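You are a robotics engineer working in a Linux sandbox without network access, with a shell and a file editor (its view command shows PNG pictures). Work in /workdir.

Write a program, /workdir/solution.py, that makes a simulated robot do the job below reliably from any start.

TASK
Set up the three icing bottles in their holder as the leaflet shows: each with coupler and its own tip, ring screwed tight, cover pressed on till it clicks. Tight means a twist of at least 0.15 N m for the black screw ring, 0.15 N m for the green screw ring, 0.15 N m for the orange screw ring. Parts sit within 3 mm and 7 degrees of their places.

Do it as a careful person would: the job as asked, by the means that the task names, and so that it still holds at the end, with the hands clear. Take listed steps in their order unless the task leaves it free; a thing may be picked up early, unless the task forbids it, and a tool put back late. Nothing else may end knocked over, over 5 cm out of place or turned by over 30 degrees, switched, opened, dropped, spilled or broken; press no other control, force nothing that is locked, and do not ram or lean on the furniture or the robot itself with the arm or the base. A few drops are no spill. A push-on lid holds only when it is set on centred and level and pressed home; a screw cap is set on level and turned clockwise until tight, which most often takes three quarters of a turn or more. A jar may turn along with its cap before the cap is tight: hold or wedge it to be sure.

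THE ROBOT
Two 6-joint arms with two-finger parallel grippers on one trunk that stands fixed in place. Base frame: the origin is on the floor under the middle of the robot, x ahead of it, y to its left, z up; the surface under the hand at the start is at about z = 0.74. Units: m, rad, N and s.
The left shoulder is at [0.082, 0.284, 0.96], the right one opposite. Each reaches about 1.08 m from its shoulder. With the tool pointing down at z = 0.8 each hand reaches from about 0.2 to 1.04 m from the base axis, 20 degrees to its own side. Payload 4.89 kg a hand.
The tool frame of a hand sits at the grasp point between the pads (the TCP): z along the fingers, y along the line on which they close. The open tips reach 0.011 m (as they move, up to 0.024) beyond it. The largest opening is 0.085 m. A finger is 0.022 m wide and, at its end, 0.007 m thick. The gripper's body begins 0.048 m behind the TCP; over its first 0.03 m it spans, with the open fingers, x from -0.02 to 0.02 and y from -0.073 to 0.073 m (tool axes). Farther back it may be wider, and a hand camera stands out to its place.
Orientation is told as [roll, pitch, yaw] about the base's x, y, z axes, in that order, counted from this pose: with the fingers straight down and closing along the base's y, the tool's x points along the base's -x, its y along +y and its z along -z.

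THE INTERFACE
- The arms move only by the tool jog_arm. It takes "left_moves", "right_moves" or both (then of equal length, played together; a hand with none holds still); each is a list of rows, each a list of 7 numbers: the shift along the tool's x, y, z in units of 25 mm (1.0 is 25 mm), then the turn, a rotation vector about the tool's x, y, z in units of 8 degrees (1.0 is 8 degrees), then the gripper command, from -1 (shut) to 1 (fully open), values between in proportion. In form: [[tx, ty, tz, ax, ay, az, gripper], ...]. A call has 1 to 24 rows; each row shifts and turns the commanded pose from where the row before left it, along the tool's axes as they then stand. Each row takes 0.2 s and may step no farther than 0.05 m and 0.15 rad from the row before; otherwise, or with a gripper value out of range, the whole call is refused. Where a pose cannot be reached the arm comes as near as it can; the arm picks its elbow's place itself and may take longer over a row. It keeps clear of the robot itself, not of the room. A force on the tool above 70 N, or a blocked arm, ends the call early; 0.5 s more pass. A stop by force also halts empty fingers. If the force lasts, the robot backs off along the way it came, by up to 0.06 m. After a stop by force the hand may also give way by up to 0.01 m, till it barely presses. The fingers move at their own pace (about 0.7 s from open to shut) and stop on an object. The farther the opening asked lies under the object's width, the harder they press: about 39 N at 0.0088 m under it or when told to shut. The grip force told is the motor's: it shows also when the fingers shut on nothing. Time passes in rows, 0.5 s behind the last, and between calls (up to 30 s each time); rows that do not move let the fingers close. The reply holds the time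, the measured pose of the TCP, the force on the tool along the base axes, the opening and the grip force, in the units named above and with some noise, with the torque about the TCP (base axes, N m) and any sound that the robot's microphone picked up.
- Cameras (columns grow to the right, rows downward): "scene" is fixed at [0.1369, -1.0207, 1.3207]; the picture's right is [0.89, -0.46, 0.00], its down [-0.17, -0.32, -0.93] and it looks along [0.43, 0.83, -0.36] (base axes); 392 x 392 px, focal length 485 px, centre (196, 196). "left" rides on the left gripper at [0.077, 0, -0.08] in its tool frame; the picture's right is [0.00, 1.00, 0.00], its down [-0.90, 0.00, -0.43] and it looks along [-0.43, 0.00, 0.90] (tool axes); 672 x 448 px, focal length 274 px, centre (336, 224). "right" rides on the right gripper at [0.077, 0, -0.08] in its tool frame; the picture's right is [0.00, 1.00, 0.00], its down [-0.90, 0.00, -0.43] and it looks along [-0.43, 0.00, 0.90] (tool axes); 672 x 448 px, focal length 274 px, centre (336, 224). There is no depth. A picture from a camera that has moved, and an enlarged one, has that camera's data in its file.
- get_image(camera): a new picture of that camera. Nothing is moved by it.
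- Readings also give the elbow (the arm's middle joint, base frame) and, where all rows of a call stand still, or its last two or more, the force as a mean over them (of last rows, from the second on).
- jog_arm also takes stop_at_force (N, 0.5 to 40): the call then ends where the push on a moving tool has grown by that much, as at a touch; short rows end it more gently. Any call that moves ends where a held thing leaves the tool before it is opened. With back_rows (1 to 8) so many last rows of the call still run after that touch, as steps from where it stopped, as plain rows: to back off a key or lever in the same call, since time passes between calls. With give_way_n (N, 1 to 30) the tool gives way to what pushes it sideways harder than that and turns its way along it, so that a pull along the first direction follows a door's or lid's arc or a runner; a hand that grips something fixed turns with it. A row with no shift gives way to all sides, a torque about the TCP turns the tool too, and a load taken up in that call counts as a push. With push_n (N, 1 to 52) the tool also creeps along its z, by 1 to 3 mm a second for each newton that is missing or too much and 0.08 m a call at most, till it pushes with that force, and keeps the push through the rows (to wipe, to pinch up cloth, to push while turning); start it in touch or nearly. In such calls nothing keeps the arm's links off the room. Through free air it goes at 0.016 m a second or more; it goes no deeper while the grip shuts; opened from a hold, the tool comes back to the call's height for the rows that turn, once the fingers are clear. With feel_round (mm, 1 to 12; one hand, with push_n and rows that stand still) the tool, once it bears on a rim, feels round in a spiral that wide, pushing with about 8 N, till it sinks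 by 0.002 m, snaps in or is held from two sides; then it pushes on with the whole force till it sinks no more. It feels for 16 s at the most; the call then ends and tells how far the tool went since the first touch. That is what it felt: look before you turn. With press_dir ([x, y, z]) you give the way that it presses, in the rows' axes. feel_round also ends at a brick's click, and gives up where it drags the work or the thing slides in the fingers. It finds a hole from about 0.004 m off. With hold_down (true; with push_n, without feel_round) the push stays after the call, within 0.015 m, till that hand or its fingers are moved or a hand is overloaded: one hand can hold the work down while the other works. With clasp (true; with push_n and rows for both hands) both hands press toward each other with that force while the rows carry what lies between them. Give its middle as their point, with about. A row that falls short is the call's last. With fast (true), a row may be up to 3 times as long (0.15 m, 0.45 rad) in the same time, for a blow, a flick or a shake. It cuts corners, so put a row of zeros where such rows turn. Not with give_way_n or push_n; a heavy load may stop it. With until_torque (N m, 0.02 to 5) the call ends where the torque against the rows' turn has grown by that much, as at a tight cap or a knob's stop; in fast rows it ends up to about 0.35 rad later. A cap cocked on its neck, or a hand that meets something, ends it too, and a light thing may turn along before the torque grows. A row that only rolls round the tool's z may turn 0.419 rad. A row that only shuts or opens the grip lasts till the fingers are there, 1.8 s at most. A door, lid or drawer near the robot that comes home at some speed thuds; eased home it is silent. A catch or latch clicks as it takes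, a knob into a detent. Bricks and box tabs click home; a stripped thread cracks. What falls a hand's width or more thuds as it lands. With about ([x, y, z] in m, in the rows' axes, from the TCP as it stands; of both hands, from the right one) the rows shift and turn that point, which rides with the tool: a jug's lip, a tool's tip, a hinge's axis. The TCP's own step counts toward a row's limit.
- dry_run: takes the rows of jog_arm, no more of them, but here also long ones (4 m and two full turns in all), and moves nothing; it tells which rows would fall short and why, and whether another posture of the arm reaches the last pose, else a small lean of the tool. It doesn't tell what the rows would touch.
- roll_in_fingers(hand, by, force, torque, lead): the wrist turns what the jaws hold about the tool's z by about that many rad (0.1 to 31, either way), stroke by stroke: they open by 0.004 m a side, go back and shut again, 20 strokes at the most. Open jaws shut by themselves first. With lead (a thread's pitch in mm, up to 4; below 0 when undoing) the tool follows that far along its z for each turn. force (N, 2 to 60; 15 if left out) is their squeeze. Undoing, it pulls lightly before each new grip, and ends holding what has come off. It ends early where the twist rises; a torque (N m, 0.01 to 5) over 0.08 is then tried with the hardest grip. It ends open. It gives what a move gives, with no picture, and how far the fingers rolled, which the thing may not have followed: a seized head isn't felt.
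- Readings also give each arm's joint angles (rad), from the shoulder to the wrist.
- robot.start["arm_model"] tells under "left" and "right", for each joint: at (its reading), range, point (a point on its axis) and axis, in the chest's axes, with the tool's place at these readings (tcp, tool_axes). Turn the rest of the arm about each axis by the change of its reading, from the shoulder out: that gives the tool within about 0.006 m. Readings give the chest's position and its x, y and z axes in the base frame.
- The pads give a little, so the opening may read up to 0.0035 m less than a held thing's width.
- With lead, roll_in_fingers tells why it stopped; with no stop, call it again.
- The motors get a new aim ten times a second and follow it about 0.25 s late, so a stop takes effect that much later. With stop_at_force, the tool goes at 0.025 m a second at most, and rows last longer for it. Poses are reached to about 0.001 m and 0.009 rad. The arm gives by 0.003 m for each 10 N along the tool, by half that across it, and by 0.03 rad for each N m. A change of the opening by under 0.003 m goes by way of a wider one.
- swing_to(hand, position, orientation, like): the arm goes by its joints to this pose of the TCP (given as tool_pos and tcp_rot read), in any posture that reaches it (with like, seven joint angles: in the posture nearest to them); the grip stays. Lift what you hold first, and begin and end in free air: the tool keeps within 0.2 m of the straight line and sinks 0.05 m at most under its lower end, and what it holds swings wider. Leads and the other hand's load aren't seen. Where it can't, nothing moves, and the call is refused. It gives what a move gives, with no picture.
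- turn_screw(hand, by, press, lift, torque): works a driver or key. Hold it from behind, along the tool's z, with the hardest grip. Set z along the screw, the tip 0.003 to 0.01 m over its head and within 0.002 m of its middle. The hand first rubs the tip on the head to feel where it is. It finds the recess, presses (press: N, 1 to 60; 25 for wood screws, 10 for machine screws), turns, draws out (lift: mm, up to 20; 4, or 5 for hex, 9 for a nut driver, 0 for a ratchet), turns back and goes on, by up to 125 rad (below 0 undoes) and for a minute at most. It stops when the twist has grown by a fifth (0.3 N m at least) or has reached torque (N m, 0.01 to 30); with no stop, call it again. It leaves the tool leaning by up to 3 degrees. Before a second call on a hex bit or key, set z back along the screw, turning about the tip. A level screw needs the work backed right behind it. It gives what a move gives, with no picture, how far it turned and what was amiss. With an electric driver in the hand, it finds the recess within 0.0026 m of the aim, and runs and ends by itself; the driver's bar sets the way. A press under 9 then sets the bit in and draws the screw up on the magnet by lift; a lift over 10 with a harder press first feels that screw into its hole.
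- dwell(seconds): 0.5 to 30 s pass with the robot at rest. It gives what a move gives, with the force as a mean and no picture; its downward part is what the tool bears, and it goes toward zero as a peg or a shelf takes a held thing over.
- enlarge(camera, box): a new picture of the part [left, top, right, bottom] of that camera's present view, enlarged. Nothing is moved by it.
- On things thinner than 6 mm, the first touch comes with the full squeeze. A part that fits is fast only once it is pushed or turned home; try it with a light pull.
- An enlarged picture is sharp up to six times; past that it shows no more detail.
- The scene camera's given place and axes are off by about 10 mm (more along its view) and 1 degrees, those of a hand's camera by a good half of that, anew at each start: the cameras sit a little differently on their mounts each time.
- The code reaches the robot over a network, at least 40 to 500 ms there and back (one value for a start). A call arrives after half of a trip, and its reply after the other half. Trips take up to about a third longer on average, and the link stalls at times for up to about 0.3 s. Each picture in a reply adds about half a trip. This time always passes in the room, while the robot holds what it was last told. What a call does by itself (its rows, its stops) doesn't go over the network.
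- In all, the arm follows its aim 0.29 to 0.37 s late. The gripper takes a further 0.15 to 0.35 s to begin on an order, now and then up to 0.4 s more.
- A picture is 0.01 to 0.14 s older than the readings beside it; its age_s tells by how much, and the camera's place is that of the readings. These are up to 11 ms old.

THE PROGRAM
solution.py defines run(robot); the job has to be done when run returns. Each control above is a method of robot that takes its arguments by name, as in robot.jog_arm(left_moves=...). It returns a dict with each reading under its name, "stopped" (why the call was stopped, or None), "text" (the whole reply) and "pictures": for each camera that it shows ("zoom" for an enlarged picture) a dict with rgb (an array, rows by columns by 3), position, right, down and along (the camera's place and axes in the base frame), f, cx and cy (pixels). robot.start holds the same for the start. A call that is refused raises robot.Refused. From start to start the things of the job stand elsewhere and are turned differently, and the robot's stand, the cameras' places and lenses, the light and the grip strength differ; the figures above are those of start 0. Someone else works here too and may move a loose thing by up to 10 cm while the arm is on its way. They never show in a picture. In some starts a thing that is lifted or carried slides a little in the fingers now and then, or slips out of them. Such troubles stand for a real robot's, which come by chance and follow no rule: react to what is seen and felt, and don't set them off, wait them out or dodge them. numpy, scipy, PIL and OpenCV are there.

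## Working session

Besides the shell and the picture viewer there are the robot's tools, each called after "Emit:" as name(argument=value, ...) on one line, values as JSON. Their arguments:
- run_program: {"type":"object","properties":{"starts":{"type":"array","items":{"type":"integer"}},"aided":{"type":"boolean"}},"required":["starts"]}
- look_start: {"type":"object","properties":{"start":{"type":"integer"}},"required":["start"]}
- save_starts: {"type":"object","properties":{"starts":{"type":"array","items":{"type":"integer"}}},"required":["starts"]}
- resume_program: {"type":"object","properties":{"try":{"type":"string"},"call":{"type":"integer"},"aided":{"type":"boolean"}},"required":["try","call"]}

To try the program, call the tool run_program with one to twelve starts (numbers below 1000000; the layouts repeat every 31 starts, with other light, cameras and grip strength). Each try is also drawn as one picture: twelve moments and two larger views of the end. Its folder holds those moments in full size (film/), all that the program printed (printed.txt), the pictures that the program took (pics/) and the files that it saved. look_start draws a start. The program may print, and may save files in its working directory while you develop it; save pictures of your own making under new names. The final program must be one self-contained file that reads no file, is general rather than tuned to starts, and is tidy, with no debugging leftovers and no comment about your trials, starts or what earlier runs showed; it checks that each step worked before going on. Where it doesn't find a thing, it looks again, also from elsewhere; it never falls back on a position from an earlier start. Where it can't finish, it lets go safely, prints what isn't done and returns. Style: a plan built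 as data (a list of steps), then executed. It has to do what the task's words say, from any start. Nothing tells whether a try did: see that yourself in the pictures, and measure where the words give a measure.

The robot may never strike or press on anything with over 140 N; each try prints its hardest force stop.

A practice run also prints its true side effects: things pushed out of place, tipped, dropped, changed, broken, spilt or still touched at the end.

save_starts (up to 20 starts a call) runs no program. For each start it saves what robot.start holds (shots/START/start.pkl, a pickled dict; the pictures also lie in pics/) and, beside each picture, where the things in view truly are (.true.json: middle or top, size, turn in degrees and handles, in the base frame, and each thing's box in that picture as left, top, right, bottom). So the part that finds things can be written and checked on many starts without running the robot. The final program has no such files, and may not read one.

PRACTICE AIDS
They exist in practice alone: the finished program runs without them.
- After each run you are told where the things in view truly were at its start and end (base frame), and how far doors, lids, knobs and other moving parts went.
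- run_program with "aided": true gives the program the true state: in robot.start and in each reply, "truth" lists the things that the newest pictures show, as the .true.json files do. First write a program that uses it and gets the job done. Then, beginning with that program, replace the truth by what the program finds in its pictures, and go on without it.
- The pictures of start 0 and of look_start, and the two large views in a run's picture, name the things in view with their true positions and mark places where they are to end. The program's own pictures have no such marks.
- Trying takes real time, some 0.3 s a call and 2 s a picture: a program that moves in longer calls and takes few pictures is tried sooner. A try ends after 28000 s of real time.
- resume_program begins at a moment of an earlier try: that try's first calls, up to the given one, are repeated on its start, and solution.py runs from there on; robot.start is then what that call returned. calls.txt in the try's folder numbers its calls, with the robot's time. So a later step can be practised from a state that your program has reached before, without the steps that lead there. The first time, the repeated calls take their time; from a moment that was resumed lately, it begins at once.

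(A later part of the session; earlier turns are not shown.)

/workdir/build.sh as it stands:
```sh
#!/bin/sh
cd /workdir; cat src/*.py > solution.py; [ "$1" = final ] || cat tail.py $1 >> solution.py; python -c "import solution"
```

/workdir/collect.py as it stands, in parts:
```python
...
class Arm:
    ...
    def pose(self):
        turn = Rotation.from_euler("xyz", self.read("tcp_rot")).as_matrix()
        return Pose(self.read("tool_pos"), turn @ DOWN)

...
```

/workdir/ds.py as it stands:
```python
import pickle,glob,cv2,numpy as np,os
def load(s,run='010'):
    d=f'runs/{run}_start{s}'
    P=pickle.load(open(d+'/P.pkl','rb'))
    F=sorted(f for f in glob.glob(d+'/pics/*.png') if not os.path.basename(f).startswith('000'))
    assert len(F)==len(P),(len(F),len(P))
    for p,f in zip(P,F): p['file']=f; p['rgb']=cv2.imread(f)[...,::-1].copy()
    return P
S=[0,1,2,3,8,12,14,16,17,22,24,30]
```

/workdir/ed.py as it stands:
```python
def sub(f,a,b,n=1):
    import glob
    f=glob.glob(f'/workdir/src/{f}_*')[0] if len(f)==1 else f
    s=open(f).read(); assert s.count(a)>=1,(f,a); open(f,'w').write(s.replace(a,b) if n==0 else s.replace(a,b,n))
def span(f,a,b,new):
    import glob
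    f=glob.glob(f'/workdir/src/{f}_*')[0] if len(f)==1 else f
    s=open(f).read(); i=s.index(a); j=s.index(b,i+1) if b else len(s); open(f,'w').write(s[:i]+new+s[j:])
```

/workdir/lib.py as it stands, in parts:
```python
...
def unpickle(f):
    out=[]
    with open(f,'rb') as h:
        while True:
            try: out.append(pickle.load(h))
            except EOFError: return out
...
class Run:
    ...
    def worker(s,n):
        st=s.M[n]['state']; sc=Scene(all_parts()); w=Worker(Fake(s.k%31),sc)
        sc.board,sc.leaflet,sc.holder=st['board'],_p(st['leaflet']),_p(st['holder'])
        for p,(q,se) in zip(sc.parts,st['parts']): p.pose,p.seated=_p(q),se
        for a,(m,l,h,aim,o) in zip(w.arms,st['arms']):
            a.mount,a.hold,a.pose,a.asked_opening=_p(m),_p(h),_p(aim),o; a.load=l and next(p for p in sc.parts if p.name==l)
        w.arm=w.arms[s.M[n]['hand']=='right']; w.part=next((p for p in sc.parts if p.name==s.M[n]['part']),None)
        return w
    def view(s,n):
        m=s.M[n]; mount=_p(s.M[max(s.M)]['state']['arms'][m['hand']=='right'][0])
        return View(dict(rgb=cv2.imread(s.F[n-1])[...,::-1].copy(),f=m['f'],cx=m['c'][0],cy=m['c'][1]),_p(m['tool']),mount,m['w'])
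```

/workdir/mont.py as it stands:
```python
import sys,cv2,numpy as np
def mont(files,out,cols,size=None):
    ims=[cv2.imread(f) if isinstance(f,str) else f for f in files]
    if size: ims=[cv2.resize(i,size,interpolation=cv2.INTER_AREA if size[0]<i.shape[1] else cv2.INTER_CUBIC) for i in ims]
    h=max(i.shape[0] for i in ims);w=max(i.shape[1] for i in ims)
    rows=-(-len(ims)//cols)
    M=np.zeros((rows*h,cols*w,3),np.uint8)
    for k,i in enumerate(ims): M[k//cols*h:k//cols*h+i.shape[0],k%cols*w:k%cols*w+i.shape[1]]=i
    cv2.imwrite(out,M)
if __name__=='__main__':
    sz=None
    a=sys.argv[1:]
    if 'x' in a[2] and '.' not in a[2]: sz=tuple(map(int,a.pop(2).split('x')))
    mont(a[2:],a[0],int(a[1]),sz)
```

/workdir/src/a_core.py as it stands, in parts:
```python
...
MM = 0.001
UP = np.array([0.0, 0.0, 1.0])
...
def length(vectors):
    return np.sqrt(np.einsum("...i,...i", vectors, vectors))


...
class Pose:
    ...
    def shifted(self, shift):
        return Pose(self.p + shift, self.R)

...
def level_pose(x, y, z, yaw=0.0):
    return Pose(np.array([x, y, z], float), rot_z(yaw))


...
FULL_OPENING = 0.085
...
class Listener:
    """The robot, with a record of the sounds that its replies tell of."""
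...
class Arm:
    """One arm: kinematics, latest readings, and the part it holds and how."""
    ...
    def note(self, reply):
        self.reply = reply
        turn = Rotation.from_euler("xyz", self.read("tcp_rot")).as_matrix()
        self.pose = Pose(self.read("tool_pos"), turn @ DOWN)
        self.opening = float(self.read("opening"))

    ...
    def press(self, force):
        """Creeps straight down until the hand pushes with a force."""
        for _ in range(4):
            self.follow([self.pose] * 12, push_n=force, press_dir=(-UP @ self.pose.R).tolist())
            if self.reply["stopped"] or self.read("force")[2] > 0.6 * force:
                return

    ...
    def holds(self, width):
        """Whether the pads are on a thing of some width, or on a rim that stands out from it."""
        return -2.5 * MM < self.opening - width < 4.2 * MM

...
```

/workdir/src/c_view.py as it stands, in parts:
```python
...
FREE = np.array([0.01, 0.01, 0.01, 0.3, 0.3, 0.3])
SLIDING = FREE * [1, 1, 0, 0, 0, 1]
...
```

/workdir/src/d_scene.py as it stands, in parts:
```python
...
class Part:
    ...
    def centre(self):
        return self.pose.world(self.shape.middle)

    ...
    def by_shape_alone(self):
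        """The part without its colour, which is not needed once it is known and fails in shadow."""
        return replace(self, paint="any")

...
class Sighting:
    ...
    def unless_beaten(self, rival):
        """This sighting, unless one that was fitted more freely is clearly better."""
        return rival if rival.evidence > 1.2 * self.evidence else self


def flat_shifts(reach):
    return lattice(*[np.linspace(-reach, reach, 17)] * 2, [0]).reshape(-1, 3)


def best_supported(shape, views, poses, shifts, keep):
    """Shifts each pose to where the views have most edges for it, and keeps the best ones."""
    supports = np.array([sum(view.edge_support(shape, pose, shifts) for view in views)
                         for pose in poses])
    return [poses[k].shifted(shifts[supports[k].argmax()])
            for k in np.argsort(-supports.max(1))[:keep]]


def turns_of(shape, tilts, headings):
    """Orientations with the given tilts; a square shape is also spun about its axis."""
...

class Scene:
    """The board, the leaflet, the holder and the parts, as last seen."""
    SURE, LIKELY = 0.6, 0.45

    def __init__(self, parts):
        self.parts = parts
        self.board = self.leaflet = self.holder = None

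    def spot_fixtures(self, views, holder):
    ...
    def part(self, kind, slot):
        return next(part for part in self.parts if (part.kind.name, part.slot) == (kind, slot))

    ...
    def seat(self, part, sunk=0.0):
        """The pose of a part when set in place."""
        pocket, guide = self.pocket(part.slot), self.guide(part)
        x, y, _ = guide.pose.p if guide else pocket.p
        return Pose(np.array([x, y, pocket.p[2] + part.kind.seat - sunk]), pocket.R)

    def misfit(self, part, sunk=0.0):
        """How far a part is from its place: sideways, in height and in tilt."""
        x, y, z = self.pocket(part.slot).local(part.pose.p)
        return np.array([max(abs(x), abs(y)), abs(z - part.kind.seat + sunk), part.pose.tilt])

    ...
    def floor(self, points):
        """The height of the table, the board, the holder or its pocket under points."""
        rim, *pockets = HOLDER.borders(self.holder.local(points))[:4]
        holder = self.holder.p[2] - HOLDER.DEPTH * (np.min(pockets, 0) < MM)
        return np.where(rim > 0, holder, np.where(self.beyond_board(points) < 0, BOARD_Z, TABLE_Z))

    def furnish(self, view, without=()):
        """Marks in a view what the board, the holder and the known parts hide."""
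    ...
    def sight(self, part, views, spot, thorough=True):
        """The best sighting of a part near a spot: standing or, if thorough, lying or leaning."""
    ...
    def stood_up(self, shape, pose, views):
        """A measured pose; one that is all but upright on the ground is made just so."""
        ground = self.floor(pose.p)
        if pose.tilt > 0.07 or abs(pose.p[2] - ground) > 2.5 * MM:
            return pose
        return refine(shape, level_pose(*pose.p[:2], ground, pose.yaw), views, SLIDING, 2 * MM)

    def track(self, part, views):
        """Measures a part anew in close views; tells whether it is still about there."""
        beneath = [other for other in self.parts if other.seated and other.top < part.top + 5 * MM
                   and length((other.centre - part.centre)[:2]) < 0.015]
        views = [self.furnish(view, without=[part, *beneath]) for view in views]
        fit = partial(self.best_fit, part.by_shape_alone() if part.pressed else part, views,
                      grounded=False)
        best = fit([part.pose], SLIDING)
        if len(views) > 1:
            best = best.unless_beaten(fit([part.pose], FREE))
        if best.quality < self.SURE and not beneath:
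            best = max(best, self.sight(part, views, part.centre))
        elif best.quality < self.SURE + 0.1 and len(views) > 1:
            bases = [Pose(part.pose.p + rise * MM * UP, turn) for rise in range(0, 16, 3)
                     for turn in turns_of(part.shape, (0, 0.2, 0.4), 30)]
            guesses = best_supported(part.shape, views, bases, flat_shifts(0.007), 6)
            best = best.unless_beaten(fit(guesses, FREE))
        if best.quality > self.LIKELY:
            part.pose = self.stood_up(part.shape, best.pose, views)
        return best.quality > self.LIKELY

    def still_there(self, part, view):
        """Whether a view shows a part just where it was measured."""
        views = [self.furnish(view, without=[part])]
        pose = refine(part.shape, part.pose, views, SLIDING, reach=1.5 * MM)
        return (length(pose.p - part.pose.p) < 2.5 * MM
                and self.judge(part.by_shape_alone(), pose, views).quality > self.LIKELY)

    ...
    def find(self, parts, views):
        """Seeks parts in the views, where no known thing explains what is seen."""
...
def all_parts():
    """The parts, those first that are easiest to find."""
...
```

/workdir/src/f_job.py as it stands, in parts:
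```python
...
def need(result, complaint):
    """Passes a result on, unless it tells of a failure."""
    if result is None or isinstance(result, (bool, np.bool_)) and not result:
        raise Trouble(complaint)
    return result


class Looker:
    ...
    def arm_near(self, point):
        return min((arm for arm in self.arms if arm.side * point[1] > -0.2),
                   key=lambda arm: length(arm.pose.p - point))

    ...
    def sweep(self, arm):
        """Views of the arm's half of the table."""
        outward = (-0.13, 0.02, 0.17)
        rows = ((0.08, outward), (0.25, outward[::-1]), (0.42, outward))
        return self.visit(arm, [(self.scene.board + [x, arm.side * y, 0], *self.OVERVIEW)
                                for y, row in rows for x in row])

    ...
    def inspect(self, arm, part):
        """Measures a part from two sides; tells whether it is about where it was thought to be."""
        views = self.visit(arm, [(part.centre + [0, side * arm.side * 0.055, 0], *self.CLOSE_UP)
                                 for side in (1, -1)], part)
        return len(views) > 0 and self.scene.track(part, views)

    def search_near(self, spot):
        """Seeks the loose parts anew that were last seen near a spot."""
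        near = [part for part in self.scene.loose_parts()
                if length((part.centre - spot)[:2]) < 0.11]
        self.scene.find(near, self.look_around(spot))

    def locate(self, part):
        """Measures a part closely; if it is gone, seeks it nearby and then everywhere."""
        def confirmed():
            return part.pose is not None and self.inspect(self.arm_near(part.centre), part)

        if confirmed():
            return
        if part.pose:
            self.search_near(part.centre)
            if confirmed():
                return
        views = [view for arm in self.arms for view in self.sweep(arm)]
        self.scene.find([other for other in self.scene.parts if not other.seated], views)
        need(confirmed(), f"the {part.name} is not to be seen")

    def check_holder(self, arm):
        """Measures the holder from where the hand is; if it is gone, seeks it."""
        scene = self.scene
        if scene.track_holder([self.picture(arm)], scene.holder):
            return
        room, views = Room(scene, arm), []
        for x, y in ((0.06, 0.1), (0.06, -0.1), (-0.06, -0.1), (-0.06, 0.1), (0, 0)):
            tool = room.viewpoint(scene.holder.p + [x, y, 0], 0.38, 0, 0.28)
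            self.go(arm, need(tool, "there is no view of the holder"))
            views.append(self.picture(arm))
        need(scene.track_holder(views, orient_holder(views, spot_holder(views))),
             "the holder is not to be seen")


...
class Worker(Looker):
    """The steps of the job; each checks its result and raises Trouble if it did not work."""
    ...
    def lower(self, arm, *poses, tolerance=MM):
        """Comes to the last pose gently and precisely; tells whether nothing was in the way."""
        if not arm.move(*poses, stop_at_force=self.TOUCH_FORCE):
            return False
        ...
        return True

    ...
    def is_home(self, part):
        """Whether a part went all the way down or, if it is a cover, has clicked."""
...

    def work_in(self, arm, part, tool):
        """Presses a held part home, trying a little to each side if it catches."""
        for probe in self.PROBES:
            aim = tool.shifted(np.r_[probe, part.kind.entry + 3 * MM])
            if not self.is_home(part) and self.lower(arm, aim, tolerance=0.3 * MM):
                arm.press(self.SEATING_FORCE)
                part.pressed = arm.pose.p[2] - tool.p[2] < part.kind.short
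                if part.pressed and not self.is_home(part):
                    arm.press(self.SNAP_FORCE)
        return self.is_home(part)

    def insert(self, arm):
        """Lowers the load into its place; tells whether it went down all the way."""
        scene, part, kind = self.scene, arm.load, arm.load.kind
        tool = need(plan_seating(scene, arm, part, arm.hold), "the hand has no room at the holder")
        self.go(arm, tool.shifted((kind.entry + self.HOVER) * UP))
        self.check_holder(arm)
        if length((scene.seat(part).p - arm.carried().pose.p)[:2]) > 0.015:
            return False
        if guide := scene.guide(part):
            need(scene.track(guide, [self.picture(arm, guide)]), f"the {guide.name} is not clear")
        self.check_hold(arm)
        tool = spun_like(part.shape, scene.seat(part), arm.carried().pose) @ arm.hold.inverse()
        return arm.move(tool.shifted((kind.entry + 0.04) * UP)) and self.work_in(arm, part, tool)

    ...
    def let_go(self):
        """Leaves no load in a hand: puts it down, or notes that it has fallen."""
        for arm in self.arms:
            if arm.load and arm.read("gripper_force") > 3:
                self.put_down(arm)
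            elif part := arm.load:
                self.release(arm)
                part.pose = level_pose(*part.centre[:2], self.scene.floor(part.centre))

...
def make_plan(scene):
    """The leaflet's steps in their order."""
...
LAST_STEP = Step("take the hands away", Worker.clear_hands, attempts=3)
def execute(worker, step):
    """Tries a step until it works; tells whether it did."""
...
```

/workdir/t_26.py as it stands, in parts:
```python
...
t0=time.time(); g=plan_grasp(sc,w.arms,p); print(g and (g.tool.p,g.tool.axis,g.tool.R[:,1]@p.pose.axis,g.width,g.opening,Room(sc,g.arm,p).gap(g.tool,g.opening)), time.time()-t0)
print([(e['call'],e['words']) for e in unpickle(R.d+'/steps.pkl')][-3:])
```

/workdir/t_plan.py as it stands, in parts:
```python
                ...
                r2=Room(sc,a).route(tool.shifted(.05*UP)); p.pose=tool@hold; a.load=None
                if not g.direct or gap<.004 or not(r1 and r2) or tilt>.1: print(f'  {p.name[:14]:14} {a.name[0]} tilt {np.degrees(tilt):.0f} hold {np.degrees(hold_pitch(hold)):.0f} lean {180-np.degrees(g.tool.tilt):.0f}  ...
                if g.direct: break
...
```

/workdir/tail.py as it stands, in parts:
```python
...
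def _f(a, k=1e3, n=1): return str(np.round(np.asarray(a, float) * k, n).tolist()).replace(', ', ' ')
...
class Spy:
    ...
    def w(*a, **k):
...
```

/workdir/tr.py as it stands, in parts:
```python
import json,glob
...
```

View /workdir/runs/022_start101/film.png

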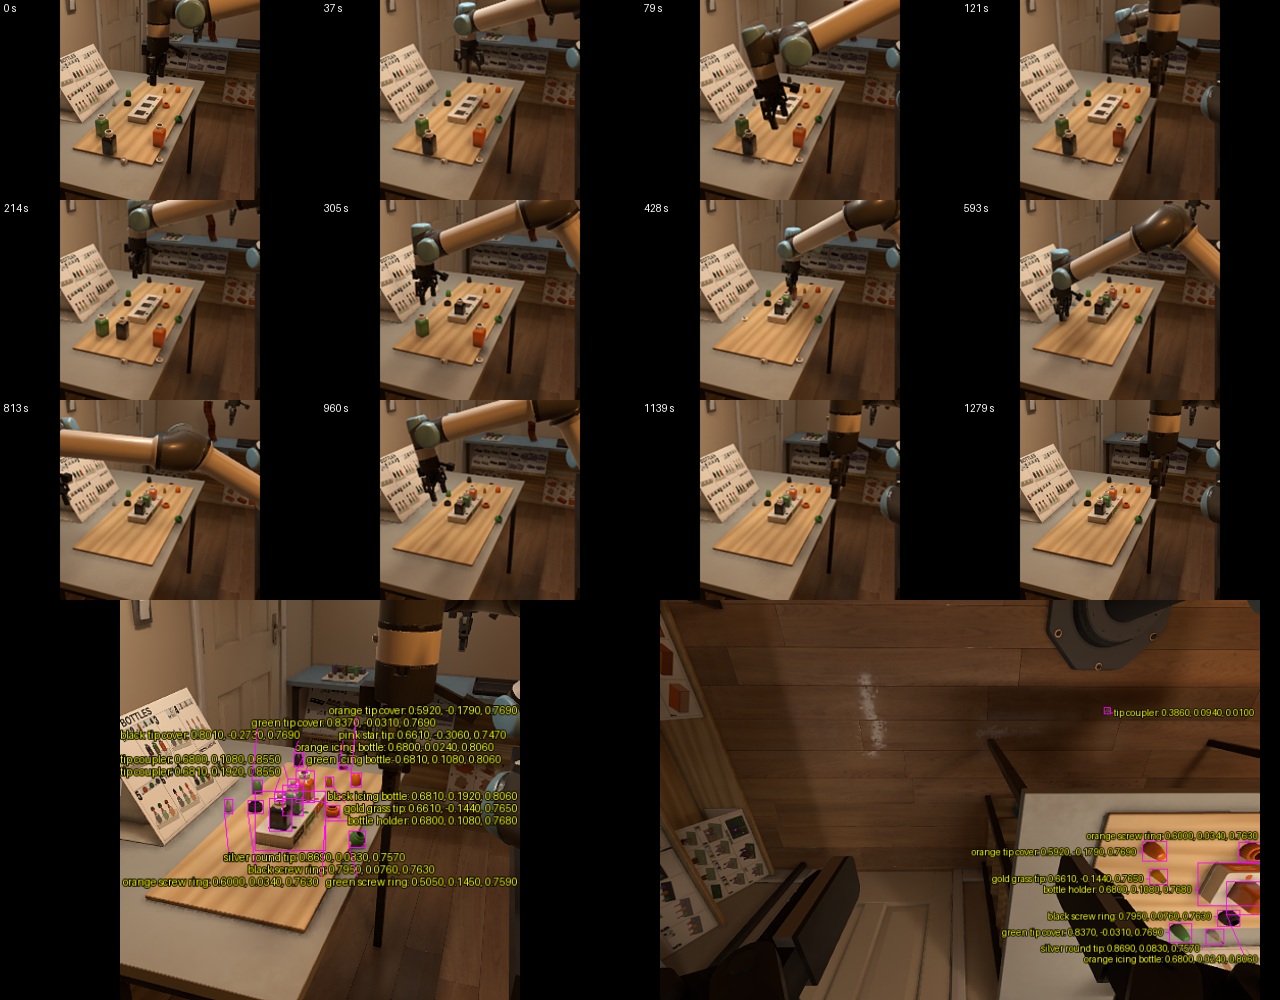

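```bash
cd /workdir && cat > e_.py <<'E'
from ed import *
sub('d','''    def misfit(self, part, sunk=0.0):''','''    def open_seats(self, part):
        """The places where a part of this kind is still missing."""
        return [self.seat(other) for other in self.parts
                if other.kind is part.kind and not other.seated]

    def landing(self, part):
        """Where a part would come to stand if it fell straight down."""
        below = [seat for seat in self.open_seats(part) if length((seat.p - part.centre)[:2]) < 0.02]
        return below[0] if below else level_pose(*part.centre[:2], self.floor(part.centre))

    def misfit(self, part, sunk=0.0):''')
span('d','    def track(self, part, views)','    def still_there','''    def track(self, part, views):
        """Measures a part anew in close views; tells whether it is still about there."""
        beneath = [other for other in self.parts if other.seated and other.top < part.top + 5 * MM
                   and length((other.centre - part.centre)[:2]) < 0.015]
        views = [self.furnish(view, without=[part, *beneath]) for view in views]
        fit = partial(self.best_fit, part.by_shape_alone() if part.pressed else part, views,
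                      grounded=False)
        best = fit([part.pose], SLIDING)
        if len(views) > 1:
            best = best.unless_beaten(fit([part.pose], FREE))
        if best.quality < self.SURE and not beneath:
            best = max(best, self.sight(part, views, part.centre))
        elif best.quality < self.SURE + 0.1 and len(views) > 1:
            best = best.unless_beaten(fit(perched(part, views, (0, 0.2, 0.4)), FREE))
            if best.quality < self.SURE:
                toppled = fit(perched(part, views, np.linspace(0.65, np.pi, 10)), FREE)
                best = toppled if toppled.quality > self.SURE else best
        if best.quality > self.LIKELY:
            part.pose = self.stood_up(part.shape, best.pose, views)
        return best.quality > self.LIKELY

''')
sub('d','''class Scene:''','''def perched(part, views, tilts):
    """Likely poses of a part that sits on other parts with one of some tilts."""
    bases = [Pose(part.centre + rise * MM * UP - turn @ part.shape.middle, turn)
             for rise in range(-3, 16, 3) for turn in turns_of(part.shape, tilts, 26)]
    return best_supported(part.shape, views, bases, flat_shifts(0.009), 6)


class Scene:''')
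span('f','    def locate(self, part)','    def check_holder','''    def locate(self, part):
        """Measures a part closely; if it is gone, seeks it nearby, on the bottles, everywhere."""
        def seen_at(pose):
            part.pose = pose
            return pose is not None and self.inspect(self.arm_near(part.centre), part)

        if seen_at(part.pose):
            return
        if part.pose:
            self.search_near(part.centre)
        if any(map(seen_at, [part.pose, *self.scene.open_seats(part), None])):
            return
        views = [view for arm in self.arms for view in self.sweep(arm)]
        self.scene.find([other for other in self.scene.parts if not other.seated], views)
        need(seen_at(part.pose), f"the {part.name} is not to be seen")

''')
sub('f','part.pose = level_pose(*part.centre[:2], self.scene.floor(part.centre))','part.pose = self.scene.landing(part)')
span('f','    def work_in','    def insert','''    def work_in(self, arm, part, tool):
        """Presses a held part home, trying a little to each side if it catches."""
        for probe in self.PROBES:
            need(arm.holds(part.kind.width), f"the {part.name} has slipped")
            if self.lower(arm, tool.shifted([*probe, part.kind.entry + 3 * MM]), tolerance=0.3 * MM):
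                arm.press(self.SEATING_FORCE)
                part.pressed = arm.pose.p[2] - tool.p[2] < part.kind.short
                if part.pressed and not self.is_home(part):
                    arm.press(self.SNAP_FORCE)
            if self.is_home(part):
                return True
        return False

''')
E
python e_.py; cat > t_abs.py <<'E'
from lib import *
# quality of the sighting of a part at its seat while it is not there
nxt={'bottle':'coupler','coupler':'tip','tip':'ring','ring':'cover'}
Q=[]; j=Scene.judge
def judge(s,*a): r=j(s,*a); Q.append(r.quality); return r
Scene.judge=judge
for d in sorted(glob.glob('runs/022_*'))[int(sys.argv[1])::2]:
    R=Run(d[5:]); out=[]; t0=time.time()
    for e0,e in zip(S_:=unpickle(d+'/steps.pkl'),S_[1:]):
        n=max(k for k in R.M if R.M[k]['call']<=e['call']); w=R.worker(n); p=w.part
        if not p or p.kind.name=='cover' or (p.kind.name=='ring' and e0['words'].startswith('fit')): continue
        sc=w.scene; p.seated=True; q=sc.part(nxt[p.kind.name],p.slot); q.pose=sc.seat(q); Q.clear()
        r=sc.track(q,[R.view(n-1),R.view(n)]); out.append(f"{q.kind.name[:3]}{q.slot+1}{'!' if r else ''} {max(Q[:8]):.2f}/{max(Q[8:],default=0):.2f}".replace('0.','.'))
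    print(R.k,*out,f'{time.time()-t0:.0f}s',flush=True)
E
python t_abs.py 0 > /tmp/a0 & python t_abs.py 1; wait; cat /tmp/a0
```

```text
101 cou0 .41/.52 cou1! .46/.54 cou2 .43/.42 tip0! .45/.38 tip1 .00/.00 19s
103 cou0 .41/.54 cou1 .41/.48 cou2 .42/.41 tip0 .41/.41 tip1 .01/.00 tip2 .00/.00 rin0 .41/.39 rin1 .34/.37 rin2 .44/.37 cov0! .54/.39 cov1! .54/.38 cov2! .50/.40 58s
105 cou0 .42/.47 cou1 .45/.43 cou2 .45/.48 tip0 .42/.41 tip1 .00/.00 tip2 .00/.01 rin0 .40/.33 rin1 .36/.35 rin2 .42/.40 cov0! .53/.40 cov1! .54/.50 cov2! .48/.42 57s
107 cou0 .42/.49 cou1 .42/.45 cou2 .40/.44 tip0 .40/.42 tip1 .00/.00 tip2 .00/.00 rin0 .37/.34 rin1 .31/.37 rin2 .37/.35 cov0! .48/.35 cov1! .51/.40 cov2! .50/.39 51s
109 cou0 .39/.42 cou1 .44/.44 cou2 .42/.43 tip0 .45/.40 tip1 .00/.00 tip2 .01/.00 rin0 .41/.42 rin1 .38/.37 rin2 .42/.40 cov0! .54/.37 cov1! .50/.35 cov2! .50/.44 61s
100 cou0! .45/.51 cou1 .45/.49 cou2 .45/.47 tip0 .44/.40 tip1 .00/.00 tip2 .00/.01 rin0! .45/.50 rin1 .40/.36 rin2! .50/.44 cov0! .51/.38 cov1! .53/.40 cov2! .51/.39 50s
102 cou0 .40/.41 cou1 .43/.47 cou2 .42/.47 tip0 .41/.43 tip1 .00/.00 tip2 .00/.01 rin0 .37/.38 rin1 .38/.33 rin2 .43/.40 cov0! .54/.40 cov1! .51/.39 cov2! .49/.41 64s
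104 cou0 .45/.50 cou1 .39/.44 cou2 .41/.44 tip0 .42/.38 tip1 .00/.00 tip2 .00/.00 rin0 .39/.37 rin1 .33/.39 rin2 .29/.37 cov0! .55/.40 cov1! .52/.41 cov2! .52/.39 55s
106 cou0 .44/.48 cou1 .42/.44 cou2 .43/.44 tip0! .48/.44 tip1 .00/.00 tip2 .00/.00 rin0! .49/.48 rin1 .41/.35 rin2 .43/.42 cov0! .53/.31 cov1! .50/.42 cov2! .58/.42 54s
108 cou0 .45/.47 cou1! .45/.47 cou2 .45/.45 tip0 .44/.40 tip1 .00/.00 tip2 .00/.00 rin0 .37/.37 rin1 .41/.38 rin2 .42/.37 cov0! .55/.38 cov1! .51/.38 cov2! .54/.38 63s
```

```bash
cd /workdir && cat > e_.py <<'E'
from ed import *
sub('d','''        if best.quality > self.LIKELY:
            part.pose = self.stood_up(part.shape, best.pose, views)
        return best.quality > self.LIKELY
''','''        found = best.quality > (self.SURE if beneath and not part.pressed else self.LIKELY)
        if found:
            part.pose = self.stood_up(part.shape, best.pose, views)
        return found
''')
sub('d','''        below = [seat for seat in self.open_seats(part) if length((seat.p - part.centre)[:2]) < 0.02]
        return below[0] if below else level_pose(*part.centre[:2], self.floor(part.centre))
''','''        spot = part.centre[:2]
        return next((seat for seat in self.open_seats(part) if length(seat.p[:2] - spot) < 0.02),
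                    level_pose(*spot, self.floor(part.centre)))
''')
sub('f','''            if self.lower(arm, tool.shifted([*probe, part.kind.entry + 3 * MM]), tolerance=0.3 * MM):
''','''            aim = tool.shifted([*probe, part.kind.entry + 3 * MM])
            if self.lower(arm, aim, tolerance=0.3 * MM):
''')
E
python e_.py; cat > x_drop.py <<'E'
# practice only: lets go of loads on the way, to exercise the recovery
import random
DROPPED = set(); PLAN = {}
_follow = Arm.follow
def follow(arm, poses, **o):
    p = arm.load
    if p and p.name not in DROPPED and not o and len(poses) > 1 and arm.opening > arm.asked_opening + 2 * MM:
        mode = PLAN.setdefault(p.name, RNG.choice(['way', 'way', 'hover', 'none']))
        far = length((poses[-1].p - arm.pose.p)[:2]) > 0.03
        if mode == 'way' and far or mode == 'hover' and not far and arm.pose.p[2] > 0.89 and len(poses) < 4:
            k = RNG.randrange(len(poses) // 2, len(poses)); DROPPED.add(p.name)
            rows = arm.rows(arm.pose, poses[:24]); rows = rows[:k + 3]
            for r in rows[k:]: r[6] = min(1, r[6] + 2 * 0.012 / FULL_OPENING)
            arm.note(arm.robot.jog_arm(**{f'{arm.name}_moves': rows}))
            _follow(arm, [arm.pose]); print('DROP', mode, p.name, _f(arm.pose.p)); return False
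    return _follow(arm, poses, **o)
Arm.follow = follow
def _run(robot):
    global RNG
    RNG = random.Random(int(robot.start['left_tool_pos'][0] * 1e4))
    w = Worker(Listener(robot), Scene(all_parts())); dead = set()
    for s in make_plan(w.scene):
        if s.parts and s.parts[0].slot in dead: continue
        if not execute(w, replace(s, attempts=4)):
            print('FAILED', s.words)
            if not s.parts: return
            dead.add(s.parts[0].slot)
    execute(w, LAST_STEP)
E
./build.sh x_drop.py
```

```text
(no output)
```

Emit:
run_program(starts=[0,3,4,5,6,11,18,29], aided=true)

```text
start 0: the program ran to its end; ended at 3288 s after 1601 calls; force stops 0; side effects: none; picture: runs/023_start0/film.png
truly, at the start (base frame, m): bottle holder middle [0.758, 0.044, 0.768], turned -88.0 degrees; black icing bottle middle [0.796, 0.518, 0.762], turned -114.0 degrees; tip coupler middle [0.611, -0.056, 0.763], turned 37.0 degrees; silver round tip middle [0.642, -0.246, 0.769], turned 180.0 degrees; green icing bottle middle [0.59, 0.218, 0.798], turned 17.0 degrees; tip coupler middle [0.72, 0.351, 0.763], turned 85.0 degrees; gold grass tip middle [0.82, -0.306, 0.765], turned -97.0 degrees; orange icing bottle middle [0.797, 0.355, 0.798], turned 110.0 degrees; tip coupler middle [0.885, 0.097, 0.763], turned -179.0 degrees; pink star tip middle [0.75, -0.246, 0.769], turned -21.0 degrees; black screw ring middle [0.609, -0.194, 0.763], turned 157.0 degrees; black tip cover middle [0.548, -0.172, 0.757], turned 45.0 degrees; green screw ring middle [0.707, -0.327, 0.763], turned -161.0 degrees; green tip cover middle [0.953, -0.088, 0.757], turned -14.0 degrees; orange screw ring middle [0.591, 0.01, 0.763], turned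 61.0 degrees; orange tip cover middle [0.87, -0.321, 0.769], turned 119.0 degrees
truly, at the end (base frame, m): bottle holder middle [0.758, 0.044, 0.768], turned -88.0 degrees; black icing bottle middle [0.755, 0.128, 0.806], turned 93.0 degrees; green icing bottle middle [0.758, 0.044, 0.806], turned -87.0 degrees; orange icing bottle middle [0.761, -0.04, 0.806], turned -179.0 degrees; black screw ring middle [0.755, 0.128, 0.853], turned 152.0 degrees; black tip cover middle [0.755, 0.128, 0.875], turned 45.0 degrees; green screw ring middle [0.758, 0.044, 0.853], turned 168.0 degrees; green tip cover middle [0.758, 0.044, 0.875], turned -9.0 degrees; orange screw ring middle [0.761, -0.04, 0.853], turned 92.0 degrees; orange tip cover middle [0.761, -0.04, 0.875], turned 126.0 degrees

start 3: the program ran to its end; ended at 2178 s after 1029 calls; force stops 0; side effects: none; picture: runs/023_start3/film.png
truly, at the start (base frame, m): bottle holder middle [0.629, -0.075, 0.768], turned -93.0 degrees; black icing bottle middle [0.507, 0.316, 0.798], turned -128.0 degrees; tip coupler middle [0.663, 0.125, 0.763], turned -156.0 degrees; silver round tip middle [0.394, -0.308, 0.747], turned 86.0 degrees; green icing bottle middle [0.669, 0.381, 0.798], turned 32.0 degrees; tip coupler middle [0.439, -0.015, 0.763], turned 122.0 degrees; gold grass tip middle [0.574, -0.234, 0.765], turned 6.0 degrees; orange icing bottle middle [0.419, 0.126, 0.798], turned 150.0 degrees; tip coupler middle [0.567, 0.218, 0.763], turned 62.0 degrees; pink star tip middle [0.558, -0.415, 0.747], turned 158.0 degrees; black screw ring middle [0.497, -0.06, 0.763], turned 66.0 degrees; black tip cover middle [0.529, -0.301, 0.769], turned 177.0 degrees; green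 screw ring middle [0.432, -0.18, 0.763], turned 83.0 degrees; green tip cover middle [0.681, -0.4, 0.757], turned 90.0 degrees; orange screw ring middle [0.642, -0.316, 0.763], turned 55.0 degrees; orange tip cover middle [0.497, 0.018, 0.769], turned -49.0 degrees
truly, at the end (base frame, m): bottle holder middle [0.629, -0.075, 0.768], turned -93.0 degrees; black icing bottle middle [0.633, 0.008, 0.806], turned -1.0 degrees; tip coupler middle [0.626, -0.16, 0.855], turned -157.0 degrees; green icing bottle middle [0.629, -0.075, 0.806], turned -2.0 degrees; gold grass tip middle [0.629, -0.075, 0.867], turned -28.0 degrees; orange icing bottle middle [0.626, -0.159, 0.806], turned 177.0 degrees; pink star tip middle [0.558, -0.415, 0.747], turned 158.0 degrees; black screw ring middle [0.633, 0.008, 0.853], turned -23.0 degrees; black tip cover middle [0.633, 0.008, 0.875], turned 175.0 degrees; green screw ring middle [0.629, -0.075, 0.853], turned 58.0 degrees; green tip cover middle [0.629, -0.075, 0.875], turned -98.0 degrees; orange screw ring middle [0.642, -0.316, 0.763], turned 55.0 degrees; orange tip cover middle [0.493, 0.017, 0.769], turned -51.0 degrees

start 4: the program ran to its end; ended at 1952 s after 1035 calls; force stops 0; side effects: none; picture: runs/023_start4/film.png
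truly, at the start (base frame, m): bottle holder middle [0.73, 0.008, 0.768], turned -90.0 degrees; black icing bottle middle [0.854, 0.056, 0.798], turned -10.0 degrees; tip coupler middle [0.655, -0.017, 0.763], turned -22.0 degrees; silver round tip middle [0.866, -0.183, 0.769], turned 41.0 degrees; green icing bottle middle [0.863, 0.481, 0.762], turned 116.0 degrees; tip coupler middle [0.629, 0.131, 0.763], turned 102.0 degrees; gold grass tip middle [0.607, -0.155, 0.765], turned -90.0 degrees; orange icing bottle middle [0.858, 0.183, 0.798], turned -104.0 degrees; tip coupler middle [0.539, -0.007, 0.751], turned -60.0 degrees; pink star tip middle [0.654, -0.194, 0.769], turned 87.0 degrees; black screw ring middle [0.769, -0.322, 0.763], turned 2.0 degrees; black tip cover middle [0.826, -0.084, 0.769], turned -173.0 degrees; green screw ring middle [0.583, -0.242, 0.763], turned 14.0 degrees; green tip cover middle [0.739, -0.413, 0.757], turned 13.0 degrees; orange screw ring middle [0.603, -0.394, 0.758], turned 82.0 degrees; orange tip cover middle [0.613, -0.079, 0.769], turned -19.0 degrees
truly, at the end (base frame, m): bottle holder middle [0.73, 0.008, 0.768], turned -90.0 degrees; black icing bottle middle [0.73, 0.092, 0.806], turned 91.0 degrees; tip coupler middle [0.73, 0.008, 0.855], turned -65.0 degrees; silver round tip middle [0.73, 0.093, 0.871], turned 36.0 degrees; green icing bottle middle [0.73, 0.008, 0.806], turned -179.0 degrees; tip coupler middle [0.73, 0.093, 0.855], turned 105.0 degrees; gold grass tip middle [0.73, 0.008, 0.867], turned -86.0 degrees; orange icing bottle middle [0.73, -0.076, 0.806], turned -90.0 degrees; tip coupler middle [0.73, -0.076, 0.855], turned -54.0 degrees; pink star tip middle [0.73, -0.076, 0.871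], turned -23.0 degrees; black screw ring middle [0.73, 0.092, 0.853], turned -1.0 degrees; black tip cover middle [0.73, 0.092, 0.875], turned 158.0 degrees; green screw ring middle [0.73, 0.008, 0.853], turned -1.0 degrees; green tip cover middle [0.73, 0.008, 0.875], turned 86.0 degrees; orange screw ring middle [0.73, -0.076, 0.853], turned -67.0 degrees; orange tip cover middle [0.73, -0.076, 0.875], turned -18.0 degrees

start 5: the program ran to its end; ended at 1963 s after 952 calls; force stops 0; side effects: none; picture: runs/023_start5/film.png
truly, at the start (base frame, m): bottle holder middle [0.579, 0.016, 0.768], turned -177.0 degrees; black icing bottle middle [0.501, 0.19, 0.798], turned -132.0 degrees; tip coupler middle [0.551, 0.109, 0.763], turned -164.0 degrees; silver round tip middle [0.527, -0.094, 0.769], turned 132.0 degrees; green icing bottle middle [0.759, 0.509, 0.762], turned -112.0 degrees; tip coupler middle [0.524, 0.298, 0.763], turned -107.0 degrees; gold grass tip middle [0.75, -0.053, 0.765], turned -73.0 degrees; orange icing bottle middle [0.691, 0.191, 0.798], turned -146.0 degrees; tip coupler middle [0.605, 0.122, 0.763], turned 54.0 degrees; pink star tip middle [0.755, 0.167, 0.769], turned 166.0 degrees; black screw ring middle [0.573, -0.16, 0.763], turned -151.0 degrees; black tip cover middle [0.756, -0.211, 0.769], turned 56.0 degrees; green screw ring middle [0.776, -0.304, 0.763], turned -144.0 degrees; green tip cover middle [0.816, -0.103, 0.757], turned 79.0 degrees; orange screw ring middle [0.82, -0.197, 0.751], turned -109.0 degrees; orange tip cover middle [0.759, -0.129, 0.769], turned -71.0 degrees
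truly, at the end (base frame, m): bottle holder middle [0.579, 0.016, 0.768], turned -177.0 degrees; black icing bottle middle [0.663, 0.02, 0.806], turned 3.0 degrees; tip coupler middle [0.579, 0.016, 0.855], turned -133.0 degrees; silver round tip middle [0.663, 0.021, 0.871], turned 144.0 degrees; green icing bottle middle [0.579, 0.016, 0.806], turned 94.0 degrees; tip coupler middle [0.663, 0.02, 0.855], turned -106.0 degrees; gold grass tip middle [0.579, 0.016, 0.867], turned -72.0 degrees; orange icing bottle middle [0.496, 0.011, 0.806], turned -87.0 degrees; tip coupler middle [0.496, 0.011, 0.855], turned 65.0 degrees; pink star tip middle [0.755, 0.167, 0.769], turned 166.0 degrees; black screw ring middle [0.663, 0.02, 0.853], turned 135.0 degrees; black tip cover middle [0.663, 0.02, 0.875], turned 48.0 degrees; green screw ring middle [0.579, 0.016, 0.853], turned 161.0 degrees; green tip cover middle [0.579, 0.016, 0.875], turned 77.0 degrees; orange screw ring middle [0.82, -0.197, 0.751], turned -109.0 degrees; orange tip cover middle [0.759, -0.129, 0.769], turned -71.0 degrees

start 6: the program ran to its end; ended at 1180 s after 583 calls; force stops 0; side effects: ic bottle orange on the floor; picture: runs/023_start6/film.png
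truly, at the start (base frame, m): bottle holder middle [0.461, 0.09, 0.768], turned -104.0 degrees; black icing bottle middle [0.739, 0.418, 0.798], turned 18.0 degrees; tip coupler middle [0.722, 0.258, 0.763], turned -30.0 degrees; silver round tip middle [0.743, -0.025, 0.769], turned -86.0 degrees; green icing bottle middle [0.582, 0.147, 0.798], turned 32.0 degrees; tip coupler middle [0.668, 0.257, 0.763], turned 116.0 degrees; gold grass tip middle [0.431, -0.086, 0.765], turned 51.0 degrees; orange icing bottle middle [0.486, 0.397, 0.798], turned 125.0 degrees; tip coupler middle [0.593, 0.064, 0.763], turned -71.0 degrees; pink star tip middle [0.699, -0.316, 0.769], turned -31.0 degrees; black screw ring middle [0.445, -0.343, 0.759], turned 107.0 degrees; black tip cover middle [0.616, -0.309, 0.769], turned 159.0 degrees; green screw ring middle [0.624, -0.057, 0.763], turned 132.0 degrees; green tip cover middle [0.502, -0.324, 0.769], turned 88.0 degrees; orange screw ring middle [0.701, -0.116, 0.763], turned -154.0 degrees; orange tip cover middle [0.641, 0.005, 0.769], turned -105.0 degrees
truly, at the end (base frame, m): bottle holder middle [0.461, 0.09, 0.768], turned -104.0 degrees; black icing bottle middle [0.482, 0.171, 0.806], turned -104.0 degrees; tip coupler middle [0.722, 0.258, 0.763], turned -30.0 degrees; silver round tip middle [0.481, 0.171, 0.871], turned -148.0 degrees; green icing bottle middle [0.462, 0.089, 0.806], turned 77.0 degrees; tip coupler middle [0.462, 0.089, 0.855], turned 117.0 degrees; gold grass tip middle [0.461, 0.089, 0.867], turned 17.0 degrees; orange icing bottle middle [0.265, 0.525, 0.022], turned 118.0 degrees; tip coupler middle [0.482, 0.171, 0.855], turned -72.0 degrees; pink star tip middle [0.699,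 -0.316, 0.769], turned -31.0 degrees; black screw ring middle [0.482, 0.171, 0.86], turned 30.0 degrees; black tip cover middle [0.616, -0.309, 0.769], turned 159.0 degrees; green screw ring middle [0.624, -0.057, 0.763], turned 132.0 degrees; green tip cover middle [0.502, -0.324, 0.769], turned 88.0 degrees; orange screw ring middle [0.701, -0.116, 0.763], turned -154.0 degrees; orange tip cover middle [0.641, 0.005, 0.769], turned -105.0 degrees

start 11: the program ran to its end; ended at 1995 s after 896 calls; force stops 0; side effects: none; picture: runs/023_start11/film.png
truly, at the start (base frame, m): bottle holder middle [0.681, -0.081, 0.768], turned -90.0 degrees; black icing bottle middle [0.59, 0.114, 0.798], turned -164.0 degrees; tip coupler middle [0.819, -0.078, 0.763], turned -54.0 degrees; silver round tip middle [0.715, -0.279, 0.769], turned 43.0 degrees; green icing bottle middle [0.835, 0.192, 0.798], turned -93.0 degrees; tip coupler middle [0.52, 0.195, 0.763], turned 146.0 degrees; gold grass tip middle [0.826, -0.324, 0.765], turned -49.0 degrees; orange icing bottle middle [0.567, -0.031, 0.798], turned 66.0 degrees; tip coupler middle [0.792, 0.095, 0.763], turned 82.0 degrees; pink star tip middle [0.86, -0.03, 0.757], turned -15.0 degrees; black screw ring middle [0.501, -0.321, 0.758], turned -1.0 degrees; black tip cover middle [0.834, -0.227, 0.769], turned 44.0 degrees; green screw ring middle [0.505, -0.247, 0.759], turned -94.0 degrees; green tip cover middle [0.666, -0.351, 0.769], turned 21.0 degrees; orange screw ring middle [0.612, -0.427, 0.763], turned 17.0 degrees; orange tip cover middle [0.552, -0.163, 0.769], turned 175.0 degrees
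truly, at the end (base frame, m): bottle holder middle [0.681, -0.081, 0.768], turned -90.0 degrees; black icing bottle middle [0.681, 0.004, 0.806], turned -180.0 degrees; tip coupler middle [0.681, -0.081, 0.855], turned -34.0 degrees; silver round tip middle [0.681, 0.003, 0.871], turned 36.0 degrees; green icing bottle middle [0.681, -0.081, 0.806], turned -89.0 degrees; tip coupler middle [0.682, -0.164, 0.855], turned -154.0 degrees; gold grass tip middle [0.681, -0.08, 0.867], turned -49.0 degrees; orange icing bottle middle [0.682, -0.165, 0.806], turned 91.0 degrees; tip coupler middle [0.681, 0.003, 0.855], turned -133.0 degrees; pink star tip middle [0.681, -0.164, 0.871], turned -30.0 degrees; black screw ring middle [0.681, 0.004, 0.853], turned -111.0 degrees; black tip cover middle [0.681, 0.004, 0.875], turned -25.0 degrees; green screw ring middle [0.681, -0.081, 0.853], turned -114.0 degrees; green tip cover middle [0.689, -0.121, 0.798], turned -40.0 degrees; orange screw ring middle [0.682, -0.165, 0.853], turned -14.0 degrees; orange tip cover middle [0.682, -0.165, 0.875], turned 177.0 degrees

start 18: the program ran to its end; ended at 1258 s after 669 calls; force stops 0; side effects: ic coupler black on the floor; picture: runs/023_start18/film.png
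truly, at the start (base frame, m): bottle holder middle [0.538, 0.054, 0.768], turned -88.0 degrees; black icing bottle middle [0.701, 0.524, 0.762], turned 3.0 degrees; tip coupler middle [0.736, 0.038, 0.763], turned -135.0 degrees; silver round tip middle [0.819, -0.07, 0.757], turned -50.0 degrees; green icing bottle middle [0.849, 0.147, 0.762], turned 102.0 degrees; tip coupler middle [0.628, 0.123, 0.763], turned 59.0 degrees; gold grass tip middle [0.641, -0.278, 0.765], turned -31.0 degrees; orange icing bottle middle [0.694, 0.285, 0.798], turned 38.0 degrees; tip coupler middle [0.622, 0.367, 0.763], turned 143.0 degrees; pink star tip middle [0.582, -0.312, 0.769], turned 127.0 degrees; black screw ring middle [0.693, -0.079, 0.763], turned -72.0 degrees; black tip cover middle [0.604, -0.179, 0.769], turned 140.0 degrees; green screw ring middle [0.76, -0.344, 0.758], turned -73.0 degrees; green tip cover middle [0.766, -0.046, 0.769], turned -66.0 degrees; orange screw ring middle [0.736, -0.235, 0.763], turned -118.0 degrees; orange tip cover middle [0.508, -0.127, 0.769], turned -80.0 degrees
truly, at the end (base frame, m): bottle holder middle [0.538, 0.054, 0.768], turned -88.0 degrees; black icing bottle middle [0.535, 0.138, 0.806], turned 92.0 degrees; silver round tip middle [0.536, 0.137, 0.871], turned -54.0 degrees; green icing bottle middle [0.538, 0.054, 0.806], turned -88.0 degrees; tip coupler middle [0.536, 0.137, 0.855], turned -8.0 degrees; gold grass tip middle [0.641, -0.278, 0.765], turned -31.0 degrees; orange icing bottle middle [0.541, -0.03, 0.806], turned 92.0 degrees; tip coupler middle [0.538, 0.054, 0.855], turned 101.0 degrees; pink star tip middle [0.582, -0.312, 0.769], turned 127.0 degrees; black screw ring middle [0.693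, -0.079, 0.763], turned -72.0 degrees; black tip cover middle [0.604, -0.179, 0.769], turned 140.0 degrees; green screw ring middle [0.76, -0.344, 0.758], turned -73.0 degrees; green tip cover middle [0.766, -0.046, 0.769], turned -66.0 degrees; orange screw ring middle [0.736, -0.235, 0.763], turned -118.0 degrees; orange tip cover middle [0.508, -0.127, 0.769], turned -80.0 degrees; icing board middle [0.63, 0.058, 0.746], turned -90.0 degrees

start 29: the program ran to its end; ended at 1835 s after 877 calls; force stops 0; side effects: none; picture: runs/023_start29/film.png
truly, at the start (base frame, m): bottle holder middle [0.666, -0.062, 0.768], turned -90.0 degrees; black icing bottle middle [0.878, 0.223, 0.786], turned 78.0 degrees; tip coupler middle [0.611, 0.339, 0.763], turned -96.0 degrees; silver round tip middle [0.547, -0.298, 0.769], turned 123.0 degrees; green icing bottle middle [0.566, 0.097, 0.798], turned 62.0 degrees; tip coupler middle [0.686, 0.367, 0.751], turned -88.0 degrees; gold grass tip middle [0.809, -0.096, 0.765], turned -64.0 degrees; orange icing bottle middle [0.537, 0.268, 0.798], turned -68.0 degrees; tip coupler middle [0.542, -0.096, 0.763], turned -75.0 degrees; pink star tip middle [0.856, -0.116, 0.757], turned 35.0 degrees; black screw ring middle [0.683, -0.238, 0.763], turned 168.0 degrees; black tip cover middle [0.801, -0.455, 0.757], turned 85.0 degrees; green screw ring middle [0.829, -0.306, 0.763], turned 74.0 degrees; green tip cover middle [0.711, -0.362, 0.769], turned -171.0 degrees; orange screw ring middle [0.8, -0.17, 0.763], turned 62.0 degrees; orange tip cover middle [0.621, -0.456, 0.757], turned -85.0 degrees
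truly, at the end (base frame, m): bottle holder middle [0.666, -0.062, 0.768], turned -90.0 degrees; black icing bottle middle [0.667, 0.022, 0.806], turned 90.0 degrees; tip coupler middle [0.666, -0.146, 0.855], turned -97.0 degrees; silver round tip middle [0.667, 0.022, 0.871], turned 97.0 degrees; green icing bottle middle [0.666, -0.062, 0.806], turned 92.0 degrees; tip coupler middle [0.667, 0.021, 0.855], turned 85.0 degrees; orange icing bottle middle [0.666, -0.146, 0.806], turned -90.0 degrees; tip coupler middle [0.666, -0.062, 0.855], turned -74.0 degrees; black screw ring middle [0.673, -0.021, 0.795], turned -126.0 degrees; black tip cover middle [0.801, -0.455, 0.757], turned 85.0 degrees; green screw ring middle [0.666, -0.062, 0.853], turned 69.0 degrees; green tip cover middle [0.666, -0.062, 0.875], turned -169.0 degrees; orange screw ring middle [0.666, -0.146, 0.853], turned 42.0 degrees; orange tip cover middle [0.666, -0.146, 0.875], turned -170.0 degrees
```

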